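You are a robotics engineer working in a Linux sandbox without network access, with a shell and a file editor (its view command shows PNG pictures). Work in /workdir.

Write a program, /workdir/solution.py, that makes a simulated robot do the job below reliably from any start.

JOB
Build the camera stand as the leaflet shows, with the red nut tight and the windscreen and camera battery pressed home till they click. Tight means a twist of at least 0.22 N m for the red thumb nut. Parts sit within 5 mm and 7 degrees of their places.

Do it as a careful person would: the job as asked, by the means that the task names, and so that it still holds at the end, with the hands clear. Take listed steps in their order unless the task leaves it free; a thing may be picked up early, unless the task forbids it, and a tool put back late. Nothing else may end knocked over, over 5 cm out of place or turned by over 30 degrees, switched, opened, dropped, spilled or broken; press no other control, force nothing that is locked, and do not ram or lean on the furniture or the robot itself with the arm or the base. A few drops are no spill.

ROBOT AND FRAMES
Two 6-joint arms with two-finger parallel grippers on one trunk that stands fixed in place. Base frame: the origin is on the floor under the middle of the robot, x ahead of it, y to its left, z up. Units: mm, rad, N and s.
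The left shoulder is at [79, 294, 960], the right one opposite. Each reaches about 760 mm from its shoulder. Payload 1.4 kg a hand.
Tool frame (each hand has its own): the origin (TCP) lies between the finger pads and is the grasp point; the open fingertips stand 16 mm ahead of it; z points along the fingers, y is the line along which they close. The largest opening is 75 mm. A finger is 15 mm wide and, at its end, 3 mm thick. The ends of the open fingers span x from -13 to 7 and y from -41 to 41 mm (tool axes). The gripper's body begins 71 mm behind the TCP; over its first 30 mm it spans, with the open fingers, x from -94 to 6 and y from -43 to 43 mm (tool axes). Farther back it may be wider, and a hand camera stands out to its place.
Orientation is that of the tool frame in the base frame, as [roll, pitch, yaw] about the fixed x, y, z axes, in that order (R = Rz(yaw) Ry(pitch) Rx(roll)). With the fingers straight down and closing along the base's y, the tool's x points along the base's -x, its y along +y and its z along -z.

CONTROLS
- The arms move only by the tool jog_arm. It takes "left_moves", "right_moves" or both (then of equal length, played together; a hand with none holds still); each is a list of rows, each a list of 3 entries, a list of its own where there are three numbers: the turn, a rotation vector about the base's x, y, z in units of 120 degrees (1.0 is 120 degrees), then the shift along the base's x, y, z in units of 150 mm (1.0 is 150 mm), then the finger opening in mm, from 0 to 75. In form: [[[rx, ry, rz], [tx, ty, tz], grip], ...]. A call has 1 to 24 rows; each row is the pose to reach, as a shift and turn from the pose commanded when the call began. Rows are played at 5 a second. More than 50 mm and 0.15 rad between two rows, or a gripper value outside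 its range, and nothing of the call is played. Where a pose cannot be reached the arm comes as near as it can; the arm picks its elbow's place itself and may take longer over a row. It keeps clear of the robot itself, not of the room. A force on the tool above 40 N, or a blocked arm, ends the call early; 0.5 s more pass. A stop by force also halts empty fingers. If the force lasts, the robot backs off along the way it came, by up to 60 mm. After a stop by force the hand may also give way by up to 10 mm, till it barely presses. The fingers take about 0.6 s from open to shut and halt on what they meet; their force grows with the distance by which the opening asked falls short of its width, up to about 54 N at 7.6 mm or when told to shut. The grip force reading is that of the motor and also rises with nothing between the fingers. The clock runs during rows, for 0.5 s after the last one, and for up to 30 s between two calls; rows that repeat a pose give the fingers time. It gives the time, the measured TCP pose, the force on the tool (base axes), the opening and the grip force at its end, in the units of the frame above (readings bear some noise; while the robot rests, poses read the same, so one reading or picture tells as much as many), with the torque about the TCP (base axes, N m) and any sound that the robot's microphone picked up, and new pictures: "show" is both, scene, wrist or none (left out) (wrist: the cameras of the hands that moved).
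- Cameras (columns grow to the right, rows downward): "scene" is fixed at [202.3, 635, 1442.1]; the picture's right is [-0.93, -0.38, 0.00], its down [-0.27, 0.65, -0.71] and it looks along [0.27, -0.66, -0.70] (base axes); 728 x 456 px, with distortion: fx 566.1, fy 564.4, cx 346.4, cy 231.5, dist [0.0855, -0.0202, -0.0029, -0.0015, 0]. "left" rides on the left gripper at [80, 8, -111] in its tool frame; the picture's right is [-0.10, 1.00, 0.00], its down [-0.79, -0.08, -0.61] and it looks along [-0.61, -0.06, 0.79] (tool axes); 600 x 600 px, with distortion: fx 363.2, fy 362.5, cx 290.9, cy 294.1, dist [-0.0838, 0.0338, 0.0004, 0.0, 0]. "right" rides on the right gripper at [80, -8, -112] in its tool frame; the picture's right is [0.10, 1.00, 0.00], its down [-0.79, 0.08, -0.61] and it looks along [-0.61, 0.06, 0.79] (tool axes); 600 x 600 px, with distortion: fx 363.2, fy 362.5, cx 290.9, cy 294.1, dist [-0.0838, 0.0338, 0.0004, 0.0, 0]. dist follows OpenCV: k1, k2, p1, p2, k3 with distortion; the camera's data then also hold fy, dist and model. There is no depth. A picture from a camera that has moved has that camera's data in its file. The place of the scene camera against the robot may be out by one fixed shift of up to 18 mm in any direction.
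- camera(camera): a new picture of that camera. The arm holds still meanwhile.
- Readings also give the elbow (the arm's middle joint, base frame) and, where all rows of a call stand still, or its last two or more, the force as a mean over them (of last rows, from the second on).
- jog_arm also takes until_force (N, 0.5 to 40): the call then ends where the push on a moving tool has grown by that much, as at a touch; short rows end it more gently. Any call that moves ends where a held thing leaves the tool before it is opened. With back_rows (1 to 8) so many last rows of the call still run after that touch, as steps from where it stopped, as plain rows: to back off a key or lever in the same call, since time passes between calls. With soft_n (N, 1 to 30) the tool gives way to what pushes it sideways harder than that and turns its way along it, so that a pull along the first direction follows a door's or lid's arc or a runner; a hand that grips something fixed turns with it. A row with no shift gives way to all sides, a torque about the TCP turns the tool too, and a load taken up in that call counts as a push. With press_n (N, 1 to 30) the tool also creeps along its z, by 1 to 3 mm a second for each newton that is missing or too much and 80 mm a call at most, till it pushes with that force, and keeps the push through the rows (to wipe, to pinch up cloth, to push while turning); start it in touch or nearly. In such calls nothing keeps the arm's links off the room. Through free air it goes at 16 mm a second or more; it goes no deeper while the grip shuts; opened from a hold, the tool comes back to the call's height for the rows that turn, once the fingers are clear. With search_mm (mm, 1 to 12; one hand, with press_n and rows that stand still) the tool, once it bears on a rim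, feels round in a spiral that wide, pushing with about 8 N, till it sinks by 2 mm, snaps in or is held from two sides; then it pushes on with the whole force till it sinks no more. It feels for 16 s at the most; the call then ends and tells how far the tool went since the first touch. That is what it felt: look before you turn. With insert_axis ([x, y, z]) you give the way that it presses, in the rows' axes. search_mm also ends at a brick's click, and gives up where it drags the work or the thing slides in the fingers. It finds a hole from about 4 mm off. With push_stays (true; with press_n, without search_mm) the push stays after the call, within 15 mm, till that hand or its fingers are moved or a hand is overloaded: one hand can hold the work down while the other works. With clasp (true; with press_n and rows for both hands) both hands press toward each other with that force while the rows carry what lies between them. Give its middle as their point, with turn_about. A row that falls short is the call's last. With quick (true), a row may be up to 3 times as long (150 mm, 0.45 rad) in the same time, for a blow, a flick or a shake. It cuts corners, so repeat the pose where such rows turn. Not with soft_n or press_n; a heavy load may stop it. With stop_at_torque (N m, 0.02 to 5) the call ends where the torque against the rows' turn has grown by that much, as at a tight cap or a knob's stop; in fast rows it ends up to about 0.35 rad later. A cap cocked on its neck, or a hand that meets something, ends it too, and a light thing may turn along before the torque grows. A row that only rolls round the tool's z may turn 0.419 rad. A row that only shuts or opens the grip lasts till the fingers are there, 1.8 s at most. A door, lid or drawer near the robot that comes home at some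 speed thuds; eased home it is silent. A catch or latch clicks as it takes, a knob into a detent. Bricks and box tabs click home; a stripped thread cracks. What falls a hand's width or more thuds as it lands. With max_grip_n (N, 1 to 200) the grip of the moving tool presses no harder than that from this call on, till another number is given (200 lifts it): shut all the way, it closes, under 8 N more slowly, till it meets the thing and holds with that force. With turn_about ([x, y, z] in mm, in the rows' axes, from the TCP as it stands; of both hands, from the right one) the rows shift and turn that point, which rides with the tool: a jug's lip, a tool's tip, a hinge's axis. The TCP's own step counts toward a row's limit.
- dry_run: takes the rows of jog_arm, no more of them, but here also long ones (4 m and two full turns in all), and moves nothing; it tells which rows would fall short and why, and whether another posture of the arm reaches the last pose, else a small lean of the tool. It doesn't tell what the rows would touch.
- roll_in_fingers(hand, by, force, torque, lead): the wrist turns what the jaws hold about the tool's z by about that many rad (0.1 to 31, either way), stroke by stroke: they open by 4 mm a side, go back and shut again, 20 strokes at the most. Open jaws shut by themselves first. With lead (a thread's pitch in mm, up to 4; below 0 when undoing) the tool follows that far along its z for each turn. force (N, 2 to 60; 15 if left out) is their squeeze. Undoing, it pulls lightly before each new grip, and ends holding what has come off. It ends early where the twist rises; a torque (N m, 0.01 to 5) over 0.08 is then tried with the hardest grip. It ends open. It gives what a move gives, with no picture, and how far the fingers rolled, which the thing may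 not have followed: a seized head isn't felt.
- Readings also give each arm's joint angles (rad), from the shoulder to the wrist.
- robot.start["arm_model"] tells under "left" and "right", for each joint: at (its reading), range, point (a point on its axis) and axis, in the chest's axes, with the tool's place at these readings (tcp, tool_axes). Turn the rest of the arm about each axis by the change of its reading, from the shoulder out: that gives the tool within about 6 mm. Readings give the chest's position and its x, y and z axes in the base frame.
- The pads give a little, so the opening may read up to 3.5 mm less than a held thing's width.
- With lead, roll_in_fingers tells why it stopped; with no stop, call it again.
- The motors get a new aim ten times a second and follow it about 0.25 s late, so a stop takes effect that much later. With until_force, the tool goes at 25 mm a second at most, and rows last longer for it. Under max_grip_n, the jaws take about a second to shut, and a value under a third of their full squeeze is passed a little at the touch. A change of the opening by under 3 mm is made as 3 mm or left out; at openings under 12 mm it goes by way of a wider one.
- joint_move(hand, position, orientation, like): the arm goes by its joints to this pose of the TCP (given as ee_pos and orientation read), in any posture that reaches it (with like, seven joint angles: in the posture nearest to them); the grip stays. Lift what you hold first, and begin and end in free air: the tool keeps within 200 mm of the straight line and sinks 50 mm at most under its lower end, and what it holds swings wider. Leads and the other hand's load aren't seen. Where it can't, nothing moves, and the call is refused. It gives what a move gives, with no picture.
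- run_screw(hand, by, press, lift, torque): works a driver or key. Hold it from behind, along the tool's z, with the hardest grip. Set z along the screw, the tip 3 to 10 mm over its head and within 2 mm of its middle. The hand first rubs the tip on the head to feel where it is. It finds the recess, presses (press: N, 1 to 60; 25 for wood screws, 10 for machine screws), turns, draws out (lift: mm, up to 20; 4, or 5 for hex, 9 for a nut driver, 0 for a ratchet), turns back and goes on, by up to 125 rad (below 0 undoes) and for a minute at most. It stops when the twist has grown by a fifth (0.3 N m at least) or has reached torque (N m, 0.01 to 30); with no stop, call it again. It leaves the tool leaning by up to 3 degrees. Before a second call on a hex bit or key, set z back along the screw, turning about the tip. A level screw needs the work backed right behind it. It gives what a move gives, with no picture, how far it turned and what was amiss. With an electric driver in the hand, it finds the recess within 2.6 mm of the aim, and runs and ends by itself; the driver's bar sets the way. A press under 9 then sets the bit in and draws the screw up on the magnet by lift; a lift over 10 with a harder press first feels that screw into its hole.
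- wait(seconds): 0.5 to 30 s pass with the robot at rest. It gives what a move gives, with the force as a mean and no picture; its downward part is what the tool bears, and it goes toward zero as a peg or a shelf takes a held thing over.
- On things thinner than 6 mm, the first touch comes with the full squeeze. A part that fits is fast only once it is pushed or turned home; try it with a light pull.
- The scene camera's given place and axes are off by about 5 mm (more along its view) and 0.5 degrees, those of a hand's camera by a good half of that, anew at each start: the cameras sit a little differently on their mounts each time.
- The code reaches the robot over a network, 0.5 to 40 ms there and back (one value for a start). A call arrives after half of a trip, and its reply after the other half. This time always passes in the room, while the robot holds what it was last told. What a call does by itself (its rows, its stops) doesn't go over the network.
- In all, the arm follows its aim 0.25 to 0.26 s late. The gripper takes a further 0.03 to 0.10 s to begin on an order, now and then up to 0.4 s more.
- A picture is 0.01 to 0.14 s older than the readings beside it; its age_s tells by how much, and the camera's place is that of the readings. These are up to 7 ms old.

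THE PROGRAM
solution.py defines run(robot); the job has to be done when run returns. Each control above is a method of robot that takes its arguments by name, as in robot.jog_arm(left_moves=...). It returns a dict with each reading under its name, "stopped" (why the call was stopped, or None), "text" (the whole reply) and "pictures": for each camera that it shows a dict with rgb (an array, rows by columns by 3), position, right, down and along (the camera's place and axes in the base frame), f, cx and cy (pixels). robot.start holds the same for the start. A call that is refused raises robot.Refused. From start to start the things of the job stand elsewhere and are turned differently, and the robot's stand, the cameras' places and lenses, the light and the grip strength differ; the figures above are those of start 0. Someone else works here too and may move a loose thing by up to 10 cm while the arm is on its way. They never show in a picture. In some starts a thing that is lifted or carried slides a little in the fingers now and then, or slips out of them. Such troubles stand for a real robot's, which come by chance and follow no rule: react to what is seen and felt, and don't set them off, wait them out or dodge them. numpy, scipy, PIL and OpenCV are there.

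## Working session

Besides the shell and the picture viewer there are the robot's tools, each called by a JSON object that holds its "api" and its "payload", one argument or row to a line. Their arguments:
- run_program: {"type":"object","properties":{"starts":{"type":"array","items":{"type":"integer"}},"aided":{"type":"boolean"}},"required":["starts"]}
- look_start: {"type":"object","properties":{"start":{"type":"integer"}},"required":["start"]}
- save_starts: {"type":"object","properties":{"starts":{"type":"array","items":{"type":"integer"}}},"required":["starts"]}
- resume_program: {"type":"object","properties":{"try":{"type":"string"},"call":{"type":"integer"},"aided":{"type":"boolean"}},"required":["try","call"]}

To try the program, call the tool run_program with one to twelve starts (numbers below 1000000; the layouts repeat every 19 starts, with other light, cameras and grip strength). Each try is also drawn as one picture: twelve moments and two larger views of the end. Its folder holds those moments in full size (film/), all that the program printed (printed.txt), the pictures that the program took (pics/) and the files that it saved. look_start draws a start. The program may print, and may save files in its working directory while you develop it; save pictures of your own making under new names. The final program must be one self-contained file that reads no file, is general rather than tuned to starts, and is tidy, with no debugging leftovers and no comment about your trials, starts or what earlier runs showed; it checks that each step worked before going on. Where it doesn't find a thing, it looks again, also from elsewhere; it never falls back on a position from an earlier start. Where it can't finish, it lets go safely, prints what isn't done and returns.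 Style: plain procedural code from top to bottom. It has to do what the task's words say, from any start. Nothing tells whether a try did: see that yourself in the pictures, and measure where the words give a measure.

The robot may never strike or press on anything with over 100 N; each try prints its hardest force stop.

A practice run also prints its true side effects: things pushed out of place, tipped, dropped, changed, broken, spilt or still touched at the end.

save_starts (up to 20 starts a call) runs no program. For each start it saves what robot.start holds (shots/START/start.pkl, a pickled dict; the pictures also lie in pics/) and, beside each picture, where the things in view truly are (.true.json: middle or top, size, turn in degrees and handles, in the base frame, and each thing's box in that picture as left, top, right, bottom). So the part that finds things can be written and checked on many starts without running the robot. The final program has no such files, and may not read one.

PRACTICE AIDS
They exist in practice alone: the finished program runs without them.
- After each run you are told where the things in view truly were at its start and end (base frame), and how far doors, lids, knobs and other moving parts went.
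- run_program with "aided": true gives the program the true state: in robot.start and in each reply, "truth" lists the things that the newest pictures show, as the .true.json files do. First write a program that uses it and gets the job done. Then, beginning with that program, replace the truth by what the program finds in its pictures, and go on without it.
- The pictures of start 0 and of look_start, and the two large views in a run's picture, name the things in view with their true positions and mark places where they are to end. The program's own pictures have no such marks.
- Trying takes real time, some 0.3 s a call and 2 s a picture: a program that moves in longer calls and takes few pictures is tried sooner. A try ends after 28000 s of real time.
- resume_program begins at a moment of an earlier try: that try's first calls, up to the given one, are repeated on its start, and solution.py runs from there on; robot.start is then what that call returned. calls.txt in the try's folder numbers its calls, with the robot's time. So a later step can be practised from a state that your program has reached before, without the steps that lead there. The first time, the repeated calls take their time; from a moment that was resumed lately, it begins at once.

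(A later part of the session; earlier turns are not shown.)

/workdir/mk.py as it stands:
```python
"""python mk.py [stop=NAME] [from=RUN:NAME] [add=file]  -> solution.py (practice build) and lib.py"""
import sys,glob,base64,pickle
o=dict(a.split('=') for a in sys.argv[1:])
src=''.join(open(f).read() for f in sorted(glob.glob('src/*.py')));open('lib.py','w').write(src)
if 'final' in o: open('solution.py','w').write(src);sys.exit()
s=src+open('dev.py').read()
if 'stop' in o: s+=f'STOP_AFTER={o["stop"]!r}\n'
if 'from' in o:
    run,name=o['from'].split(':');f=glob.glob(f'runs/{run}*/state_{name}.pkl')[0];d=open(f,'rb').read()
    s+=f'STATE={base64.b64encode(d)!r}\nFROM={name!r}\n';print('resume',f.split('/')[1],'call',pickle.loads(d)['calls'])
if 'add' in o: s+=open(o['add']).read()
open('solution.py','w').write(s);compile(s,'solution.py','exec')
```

{"api": "run_program", "payload": {
  "starts": [214,215,216,217,218,219,220,221,222,223,224,225]
}}

```text
start 214: the program ran to its end; ended at 947 s after 401 calls; force stops 0; side effects: none; picture: runs/056_start214/film.png
truly, at the start (base frame, mm): silver post middle [603.0, 125.0, 839.0], turned -90.0 degrees; blue camera arm middle [553.0, 254.0, 755.0], turned 141.0 degrees; black camera middle [441.0, -211.0, 775.0], turned -26.0 degrees; small lamp middle [603.0, -230.0, 797.0], turned -90.0 degrees; white diffuser middle [528.0, -305.0, 770.0], turned -90.0 degrees; silver microphone middle [618.0, -320.0, 789.0], turned -90.0 degrees; red thumb nut middle [373.0, -107.0, 756.0], turned -105.0 degrees; yellow camera battery middle [464.0, -341.0, 751.0], turned 153.0 degrees; orange windscreen middle [354.0, -227.0, 759.0], turned -57.0 degrees; stand plate middle [498.0, -50.0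, 767.0], turned -90.0 degrees; grey kit board middle [508.0, -50.0, 755.0], turned -90.0 degrees
truly, at the end (base frame, mm): silver post middle [559.0, -50.0, 847.0], turned -90.0 degrees; blue camera arm middle [513.0, -50.0, 923.0], turned -91.0 degrees; black camera middle [477.0, -50.0, 933.0], turned -91.0 degrees; small lamp middle [559.0, 26.0, 805.0], turned -92.0 degrees; white diffuser middle [553.0, 26.0, 845.0], turned -92.0 degrees; silver microphone middle [560.0, -126.0, 797.0], turned -45.0 degrees; red thumb nut middle [557.0, -50.0, 939.0], turned 171.0 degrees; yellow camera battery middle [477.0, -50.0, 959.0], turned 90.0 degrees; orange windscreen middle [560.0, -126.0, 836.0], turned 179.0 degrees
The camera stand is built.

start 215: the program ran to its end; ended at 911 s after 376 calls; force stops 0; side effects: none; picture: runs/056_start215/film.png
truly, at the start (base frame, mm): silver post middle [553.0, 275.0, 839.0], turned -90.0 degrees; blue camera arm middle [409.0, 429.0, 754.0], turned -172.0 degrees; black camera middle [291.0, 38.0, 774.0], turned -162.0 degrees; small lamp middle [594.0, 152.0, 757.0], turned -13.0 degrees; white diffuser middle [478.0, -155.0, 770.0], turned -90.0 degrees; silver microphone middle [568.0, -170.0, 789.0], turned -90.0 degrees; red thumb nut middle [300.0, 191.0, 756.0], turned -31.0 degrees; yellow camera battery middle [369.0, -220.0, 749.0], turned 46.0 degrees; orange windscreen middle [299.0, 104.0, 759.0], turned 86.0 degrees; stand plate middle [448.0, 100.0, 767.0], turned -90.0 degrees; grey kit board middle [458.0, 100.0, 755.0], turned -90.0 degrees
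truly, at the end (base frame, mm): silver post middle [509.0, 100.0, 847.0], turned -90.0 degrees; blue camera arm middle [463.0, 100.0, 923.0], turned -90.0 degrees; black camera middle [427.0, 101.0, 933.0], turned -90.0 degrees; small lamp middle [510.0, 176.0, 805.0], turned -89.0 degrees; white diffuser middle [503.0, 175.0, 845.0], turned -88.0 degrees; silver microphone middle [510.0, 24.0, 797.0], turned -73.0 degrees; red thumb nut middle [507.0, 100.0, 939.0], turned -17.0 degrees; yellow camera battery middle [427.0, 101.0, 959.0], turned 90.0 degrees; orange windscreen middle [510.0, 24.0, 836.0], turned 49.0 degrees
The camera stand is built.

start 216: the program ran to its end; ended at 929 s after 400 calls; force stops 0; side effects: none; picture: runs/056_start216/film.png
truly, at the start (base frame, mm): silver post middle [553.0, 275.0, 839.0], turned -90.0 degrees; blue camera arm middle [421.0, 281.0, 755.0], turned -123.0 degrees; black camera middle [318.0, 63.0, 774.0], turned -115.0 degrees; small lamp middle [581.0, -29.0, 757.0], turned 49.0 degrees; white diffuser middle [478.0, -155.0, 770.0], turned -90.0 degrees; silver microphone middle [568.0, -170.0, 789.0], turned -90.0 degrees; red thumb nut middle [289.0, 131.0, 756.0], turned -81.0 degrees; yellow camera battery middle [420.0, -141.0, 751.0], turned 24.0 degrees; orange windscreen middle [323.0, -2.0, 759.0], turned 106.0 degrees; stand plate middle [448.0, 100.0, 767.0], turned -90.0 degrees; grey kit board middle [458.0, 100.0, 755.0], turned -90.0 degrees
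truly, at the end (base frame, mm): silver post middle [509.0, 100.0, 847.0], turned -90.0 degrees; blue camera arm middle [463.0, 100.0, 923.0], turned -90.0 degrees; black camera middle [427.0, 100.0, 933.0], turned -90.0 degrees; small lamp middle [509.0, 176.0, 805.0], turned -89.0 degrees; white diffuser middle [503.0, 176.0, 845.0], turned -88.0 degrees; silver microphone middle [510.0, 24.0, 797.0], turned -71.0 degrees; red thumb nut middle [507.0, 100.0, 939.0], turned -81.0 degrees; yellow camera battery middle [427.0, 100.0, 959.0], turned 90.0 degrees; orange windscreen middle [510.0, 24.0, 836.0], turned 133.0 degrees; stand plate middle [448.0, 100.0, 767.0], turned -90.0 degrees
The camera stand is built.

start 217: the program ran to its end; ended at 1006 s after 408 calls; force stops 0; side effects: none; picture: runs/056_start217/film.png
truly, at the start (base frame, mm): silver post middle [603.0, 325.0, 839.0], turned -90.0 degrees; blue camera arm middle [598.0, 417.0, 755.0], turned 115.0 degrees; black camera middle [459.0, -27.0, 774.0], turned -115.0 degrees; small lamp middle [694.0, 71.0, 773.0], turned -180.0 degrees; white diffuser middle [528.0, -105.0, 770.0], turned -90.0 degrees; silver microphone middle [618.0, -120.0, 789.0], turned -90.0 degrees; red thumb nut middle [370.0, -3.0, 756.0], turned 158.0 degrees; yellow camera battery middle [379.0, -154.0, 751.0], turned 95.0 degrees; orange windscreen middle [350.0, 61.0, 759.0], turned -171.0 degrees; stand plate middle [498.0, 150.0, 767.0], turned -90.0 degrees; grey kit board middle [508.0, 150.0, 755.0], turned -90.0 degrees
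truly, at the end (base frame, mm): silver post middle [559.0, 150.0, 847.0], turned -90.0 degrees; blue camera arm middle [513.0, 150.0, 923.0], turned -90.0 degrees; black camera middle [477.0, 150.0, 933.0], turned -90.0 degrees; small lamp middle [559.0, 226.0, 805.0], turned -90.0 degrees; white diffuser middle [554.0, 227.0, 845.0], turned -90.0 degrees; silver microphone middle [560.0, 74.0, 797.0], turned -89.0 degrees; red thumb nut middle [557.0, 150.0, 939.0], turned 123.0 degrees; yellow camera battery middle [477.0, 150.0, 960.0], turned 90.0 degrees; orange windscreen middle [560.0, 74.0, 836.0], turned 124.0 degrees; stand plate middle [498.0, 150.0, 767.0], turned -90.0 degrees; grey kit board middle [508.0, 150.0, 755.0], turned -90.0 degrees
[22] the lamp is not where it was
The camera stand is built.

start 218: the program ran to its end; ended at 1107 s after 443 calls; force stops 0; side effects: none; picture: runs/056_start218/film.png
truly, at the start (base frame, mm): silver post middle [553.0, 325.0, 839.0], turned -90.0 degrees; blue camera arm middle [458.0, 424.0, 755.0], turned -87.0 degrees; black camera middle [308.0, -7.0, 774.0], turned -172.0 degrees; small lamp middle [591.0, 236.0, 757.0], turned 168.0 degrees; white diffuser middle [478.0, -105.0, 770.0], turned -90.0 degrees; silver microphone middle [568.0, -120.0, 789.0], turned -90.0 degrees; red thumb nut middle [278.0, 290.0, 751.0], turned -15.0 degrees; yellow camera battery middle [616.0, -120.0, 751.0], turned -18.0 degrees; orange windscreen middle [410.0, 292.0, 759.0], turned 68.0 degrees; stand plate middle [448.0, 150.0, 767.0], turned -90.0 degrees; grey kit board middle [458.0, 150.0, 755.0], turned -90.0 degrees
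truly, at the end (base frame, mm): silver post middle [509.0, 151.0, 847.0], turned -90.0 degrees; blue camera arm middle [463.0, 152.0, 923.0], turned -91.0 degrees; black camera middle [427.0, 153.0, 933.0], turned -91.0 degrees; white diffuser middle [503.0, 226.0, 845.0], turned -91.0 degrees; red thumb nut middle [507.0, 152.0, 939.0], turned -51.0 degrees; yellow camera battery middle [427.0, 153.0, 959.0], turned 89.0 degrees; orange windscreen middle [510.0, 74.0, 836.0], turned 169.0 degrees; stand plate middle [448.0, 150.0, 767.0], turned -90.0 degrees; grey kit board middle [458.0, 150.0, 755.0], turned -90.0 degrees
[216] the post slid in the fingers instead of entering its seat
The camera stand is built.

start 219: the program ran to its end; ended at 982 s after 419 calls; force stops 0; side effects: none; picture: runs/056_start219/film.png
truly, at the start (base frame, mm): silver post middle [603.0, 175.0, 839.0], turned -90.0 degrees; blue camera arm middle [545.0, 308.0, 755.0], turned 39.0 degrees; black camera middle [355.0, 22.0, 774.0], turned -31.0 degrees; small lamp middle [629.0, -94.0, 757.0], turned -28.0 degrees; white diffuser middle [528.0, -255.0, 770.0], turned -90.0 degrees; silver microphone middle [618.0, -270.0, 789.0], turned -90.0 degrees; red thumb nut middle [455.0, 154.0, 756.0], turned -32.0 degrees; yellow camera battery middle [557.0, -272.0, 751.0], turned -179.0 degrees; orange windscreen middle [343.0, -166.0, 759.0], turned 153.0 degrees
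truly, at the end (base frame, mm): silver post middle [559.0, 0.0, 847.0], turned -90.0 degrees; blue camera arm middle [513.0, 1.0, 923.0], turned -91.0 degrees; black camera middle [477.0, 1.0, 933.0], turned -91.0 degrees; small lamp middle [559.0, 76.0, 805.0], turned -91.0 degrees; white diffuser middle [553.0, 76.0, 845.0], turned -91.0 degrees; silver microphone middle [560.0, -76.0, 797.0], turned -90.0 degrees; red thumb nut middle [557.0, 0.0, 939.0], turned -79.0 degrees; yellow camera battery middle [477.0, 1.0, 959.0], turned 89.0 degrees; orange windscreen middle [560.0, -76.0, 836.0], turned 168.0 degrees
The camera stand is built.

start 220: the program ran to its end; ended at 1008 s after 431 calls; force stops 0; side effects: none; picture: runs/056_start220/film.png
truly, at the start (base frame, mm): silver post middle [553.0, 225.0, 839.0], turned -90.0 degrees; blue camera arm middle [560.0, 320.0, 755.0], turned 32.0 degrees; black camera middle [358.0, -115.0, 776.0], turned -90.0 degrees; small lamp middle [596.0, -117.0, 757.0], turned 179.0 degrees; white diffuser middle [478.0, -205.0, 770.0], turned -90.0 degrees; silver microphone middle [568.0, -220.0, 789.0], turned -90.0 degrees; red thumb nut middle [497.0, 200.0, 756.0], turned 76.0 degrees; yellow camera battery middle [429.0, -294.0, 746.0], turned -158.0 degrees; orange windscreen middle [276.0, 48.0, 757.0], turned -135.0 degrees; stand plate middle [448.0, 50.0, 767.0], turned -90.0 degrees; grey kit board middle [458.0, 50.0, 755.0], turned -90.0 degrees
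truly, at the end (base frame, mm): silver post middle [509.0, 50.0, 847.0], turned -90.0 degrees; blue camera arm middle [463.0, 50.0, 923.0], turned -91.0 degrees; black camera middle [427.0, 51.0, 933.0], turned -92.0 degrees; small lamp middle [510.0, 126.0, 805.0], turned -90.0 degrees; white diffuser middle [503.0, 126.0, 845.0], turned -90.0 degrees; silver microphone middle [510.0, -26.0, 797.0], turned -46.0 degrees; red thumb nut middle [507.0, 49.0, 939.0], turned 53.0 degrees; yellow camera battery middle [427.0, 51.0, 959.0], turned -93.0 degrees; orange windscreen middle [510.0, -26.0, 836.0], turned 133.0 degrees
The camera stand is built.

start 221: the program ran to its end; ended at 1062 s after 431 calls; force stops 0; side effects: none; picture: runs/056_start221/film.png
truly, at the start (base frame, mm): silver post middle [503.0, 225.0, 839.0], turned -90.0 degrees; blue camera arm middle [398.0, 335.0, 755.0], turned 9.0 degrees; black camera middle [246.0, -10.0, 774.0], turned -141.0 degrees; small lamp middle [508.0, -55.0, 776.0], turned -30.0 degrees; white diffuser middle [428.0, -205.0, 770.0], turned -90.0 degrees; silver microphone middle [518.0, -220.0, 789.0], turned -90.0 degrees; red thumb nut middle [279.0, 202.0, 756.0], turned 75.0 degrees; yellow camera battery middle [263.0, -133.0, 751.0], turned -70.0 degrees; orange windscreen middle [226.0, -71.0, 757.0], turned -137.0 degrees; stand plate middle [398.0, 50.0, 767.0], turned -90.0 degrees; grey kit board middle [408.0, 50.0, 755.0], turned -90.0 degrees; stand leaflet middle [698.0, 11.0, 873.0], turned -88.0 degrees
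truly, at the end (base frame, mm): silver post middle [459.0, 50.0, 847.0], turned -90.0 degrees; blue camera arm middle [413.0, 51.0, 923.0], turned -90.0 degrees; black camera middle [377.0, 51.0, 933.0], turned -90.0 degrees; small lamp middle [459.0, 126.0, 805.0], turned -90.0 degrees; white diffuser middle [452.0, 126.0, 845.0], turned -90.0 degrees; silver microphone middle [460.0, -26.0, 797.0], turned -90.0 degrees; yellow camera battery middle [377.0, 51.0, 960.0], turned -90.0 degrees; orange windscreen middle [460.0, -26.0, 836.0], turned 114.0 degrees
[351] the camera is not where it was
The camera stand is built.

start 222: the program ran to its end; ended at 903 s after 381 calls; force stops 0; side effects: none; picture: runs/056_start222/film.png
truly, at the start (base frame, mm): silver post middle [603.0, 125.0, 839.0], turned -90.0 degrees; blue camera arm middle [464.0, 147.0, 755.0], turned -103.0 degrees; black camera middle [354.0, -7.0, 774.0], turned -121.0 degrees; small lamp middle [567.0, -206.0, 756.0], turned -175.0 degrees; white diffuser middle [528.0, -305.0, 770.0], turned -90.0 degrees; silver microphone middle [618.0, -320.0, 789.0], turned -90.0 degrees; red thumb nut middle [330.0, -142.0, 754.0], turned 84.0 degrees; yellow camera battery middle [448.0, -375.0, 748.0], turned 73.0 degrees; orange windscreen middle [468.0, -191.0, 759.0], turned -13.0 degrees; stand plate middle [498.0, -50.0, 767.0], turned -90.0 degrees; grey kit board middle [508.0, -50.0, 755.0], turned -90.0 degrees
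truly, at the end (base frame, mm): silver post middle [559.0, -50.0, 847.0], turned -90.0 degrees; blue camera arm middle [513.0, -50.0, 923.0], turned -90.0 degrees; black camera middle [478.0, -50.0, 933.0], turned -91.0 degrees; small lamp middle [559.0, 26.0, 805.0], turned -90.0 degrees; white diffuser middle [553.0, 26.0, 845.0], turned -90.0 degrees; silver microphone middle [560.0, -126.0, 797.0], turned -90.0 degrees; red thumb nut middle [557.0, -50.0, 939.0], turned -30.0 degrees; yellow camera battery middle [477.0, -50.0, 959.0], turned 89.0 degrees; orange windscreen middle [560.0, -126.0, 836.0], turned 179.0 degrees
[224] the nut is not where it was
The camera stand is built.

start 223: the program ran to its end; ended at 912 s after 394 calls; force stops 0; side effects: none; picture: runs/056_start223/film.png
truly, at the start (base frame, mm): silver post middle [603.0, 275.0, 839.0], turned -90.0 degrees; blue camera arm middle [523.0, 285.0, 755.0], turned -179.0 degrees; black camera middle [364.0, 96.0, 774.0], turned -60.0 degrees; small lamp middle [564.0, -78.0, 757.0], turned -155.0 degrees; white diffuser middle [528.0, -155.0, 770.0], turned -90.0 degrees; silver microphone middle [618.0, -170.0, 789.0], turned -90.0 degrees; red thumb nut middle [345.0, 242.0, 756.0], turned 16.0 degrees; yellow camera battery middle [419.0, -192.0, 751.0], turned 81.0 degrees; orange windscreen middle [368.0, 170.0, 759.0], turned 129.0 degrees; stand plate middle [498.0, 100.0, 767.0], turned -90.0 degrees; grey kit board middle [508.0, 100.0, 755.0], turned -90.0 degrees
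truly, at the end (base frame, mm): silver post middle [558.0, 100.0, 847.0], turned -90.0 degrees; blue camera arm middle [512.0, 100.0, 923.0], turned -90.0 degrees; black camera middle [477.0, 101.0, 933.0], turned -90.0 degrees; small lamp middle [559.0, 176.0, 805.0], turned -91.0 degrees; white diffuser middle [552.0, 176.0, 845.0], turned -91.0 degrees; silver microphone middle [560.0, 25.0, 797.0], turned -90.0 degrees; red thumb nut middle [557.0, 100.0, 939.0], turned 38.0 degrees; yellow camera battery middle [476.0, 101.0, 959.0], turned 90.0 degrees; orange windscreen middle [560.0, 25.0, 836.0], turned 45.0 degrees
The camera stand is built.

start 224: the program ran to its end; ended at 981 s after 419 calls; force stops 0; side effects: none; picture: runs/056_start224/film.png
truly, at the start (base frame, mm): silver post middle [553.0, 225.0, 839.0], turned -90.0 degrees; blue camera arm middle [547.0, 338.0, 755.0], turned -91.0 degrees; black camera middle [358.0, -115.0, 776.0], turned -90.0 degrees; small lamp middle [589.0, -63.0, 757.0], turned -123.0 degrees; white diffuser middle [478.0, -205.0, 770.0], turned -90.0 degrees; silver microphone middle [568.0, -220.0, 789.0], turned -90.0 degrees; red thumb nut middle [453.0, 203.0, 756.0], turned 37.0 degrees; yellow camera battery middle [358.0, -306.0, 746.0], turned -145.0 degrees; orange windscreen middle [303.0, -38.0, 759.0], turned -49.0 degrees; stand plate middle [448.0, 50.0, 767.0], turned -90.0 degrees; grey kit board middle [458.0, 50.0, 755.0], turned -90.0 degrees
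truly, at the end (base frame, mm): silver post middle [509.0, 50.0, 847.0], turned -90.0 degrees; blue camera arm middle [463.0, 50.0, 923.0], turned -91.0 degrees; black camera middle [427.0, 50.0, 933.0], turned -91.0 degrees; small lamp middle [510.0, 126.0, 805.0], turned -92.0 degrees; white diffuser middle [503.0, 126.0, 845.0], turned -91.0 degrees; silver microphone middle [510.0, -26.0, 797.0], turned -78.0 degrees; red thumb nut middle [507.0, 49.0, 939.0], turned 47.0 degrees; yellow camera battery middle [427.0, 50.0, 960.0], turned -91.0 degrees; orange windscreen middle [510.0, -26.0, 836.0], turned 89.0 degrees
[90] the right hand met something on its way to the microphone
[374] the battery is not where it was
The camera stand is built.

start 225: the program ran to its end; ended at 931 s after 408 calls; force stops 0; side effects: none; picture: runs/056_start225/film.png
truly, at the start (base frame, mm): silver post middle [553.0, 175.0, 839.0], turned -90.0 degrees; blue camera arm middle [547.0, 284.0, 755.0], turned 97.0 degrees; black camera middle [292.0, 21.0, 774.0], turned -178.0 degrees; small lamp middle [581.0, -177.0, 757.0], turned -176.0 degrees; white diffuser middle [478.0, -255.0, 770.0], turned -90.0 degrees; silver microphone middle [568.0, -270.0, 789.0], turned -90.0 degrees; red thumb nut middle [417.0, 138.0, 756.0], turned -88.0 degrees; yellow camera battery middle [426.0, -234.0, 751.0], turned -35.0 degrees; orange windscreen middle [401.0, -142.0, 759.0], turned -19.0 degrees; stand plate middle [448.0, 0.0, 767.0], turned -90.0 degrees; grey kit board middle [458.0, 0.0, 755.0], turned -90.0 degrees
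truly, at the end (base frame, mm): silver post middle [509.0, 0.0, 847.0], turned -90.0 degrees; blue camera arm middle [463.0, 0.0, 923.0], turned -91.0 degrees; black camera middle [427.0, 1.0, 933.0], turned -91.0 degrees; small lamp middle [510.0, 76.0, 805.0], turned -91.0 degrees; white diffuser middle [503.0, 76.0, 845.0], turned -91.0 degrees; silver microphone middle [510.0, -76.0, 797.0], turned -85.0 degrees; red thumb nut middle [507.0, 0.0, 939.0], turned -133.0 degrees; yellow camera battery middle [427.0, 1.0, 959.0], turned -91.0 degrees; orange windscreen middle [510.0, -76.0, 836.0], turned -177.0 degrees
The camera stand is built.
```

```bash
cd /workdir && diff -rq src tmp/src_056; python mk.py final=1 && python lint.py; wc solution.py; ls runs | tail -20
```

```text
unused global run
attrs never read set()
no docstring []
  2421  15072 115263 solution.py
055_start206
055_start207
055_start208
055_start209
055_start210
055_start211
055_start212
055_start213
056_start214
056_start215
056_start216
056_start217
056_start218
056_start219
056_start220
056_start221
056_start222
056_start223
056_start224
056_start225
```

```bash
cd /workdir; cat mk.py; cat lg
```

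```text
"""python mk.py [stop=NAME] [from=RUN:NAME] [add=file]  -> solution.py (practice build) and lib.py"""
import sys,glob,base64,pickle
o=dict(a.split('=') for a in sys.argv[1:])
src=''.join(open(f).read() for f in sorted(glob.glob('src/*.py')));open('lib.py','w').write(src)
if 'final' in o: open('solution.py','w').write(src);sys.exit()
s=src+open('dev.py').read()
if 'stop' in o: s+=f'STOP_AFTER={o["stop"]!r}\n'
if 'from' in o:
    run,name=o['from'].split(':');f=glob.glob(f'runs/{run}*/state_{name}.pkl')[0];d=open(f,'rb').read()
    s+=f'STATE={base64.b64encode(d)!r}\nFROM={name!r}\n';print('resume',f.split('/')[1],'call',pickle.loads(d)['calls'])
if 'add' in o: s+=open(o['add']).read()
open('solution.py','w').write(s);compile(s,'solution.py','exec')
#!/bin/bash
# lg RUN [pattern] : short log
for d in /workdir/runs/$1*/; do echo "== $(basename $d)"; grep -E "${2:-TROUBLE|DONE|END|hunt|hand_over|set_down|put_aside|shake|press_home|Error|heard}" $d/log.txt | cut -c1-${W:-170}; done
```

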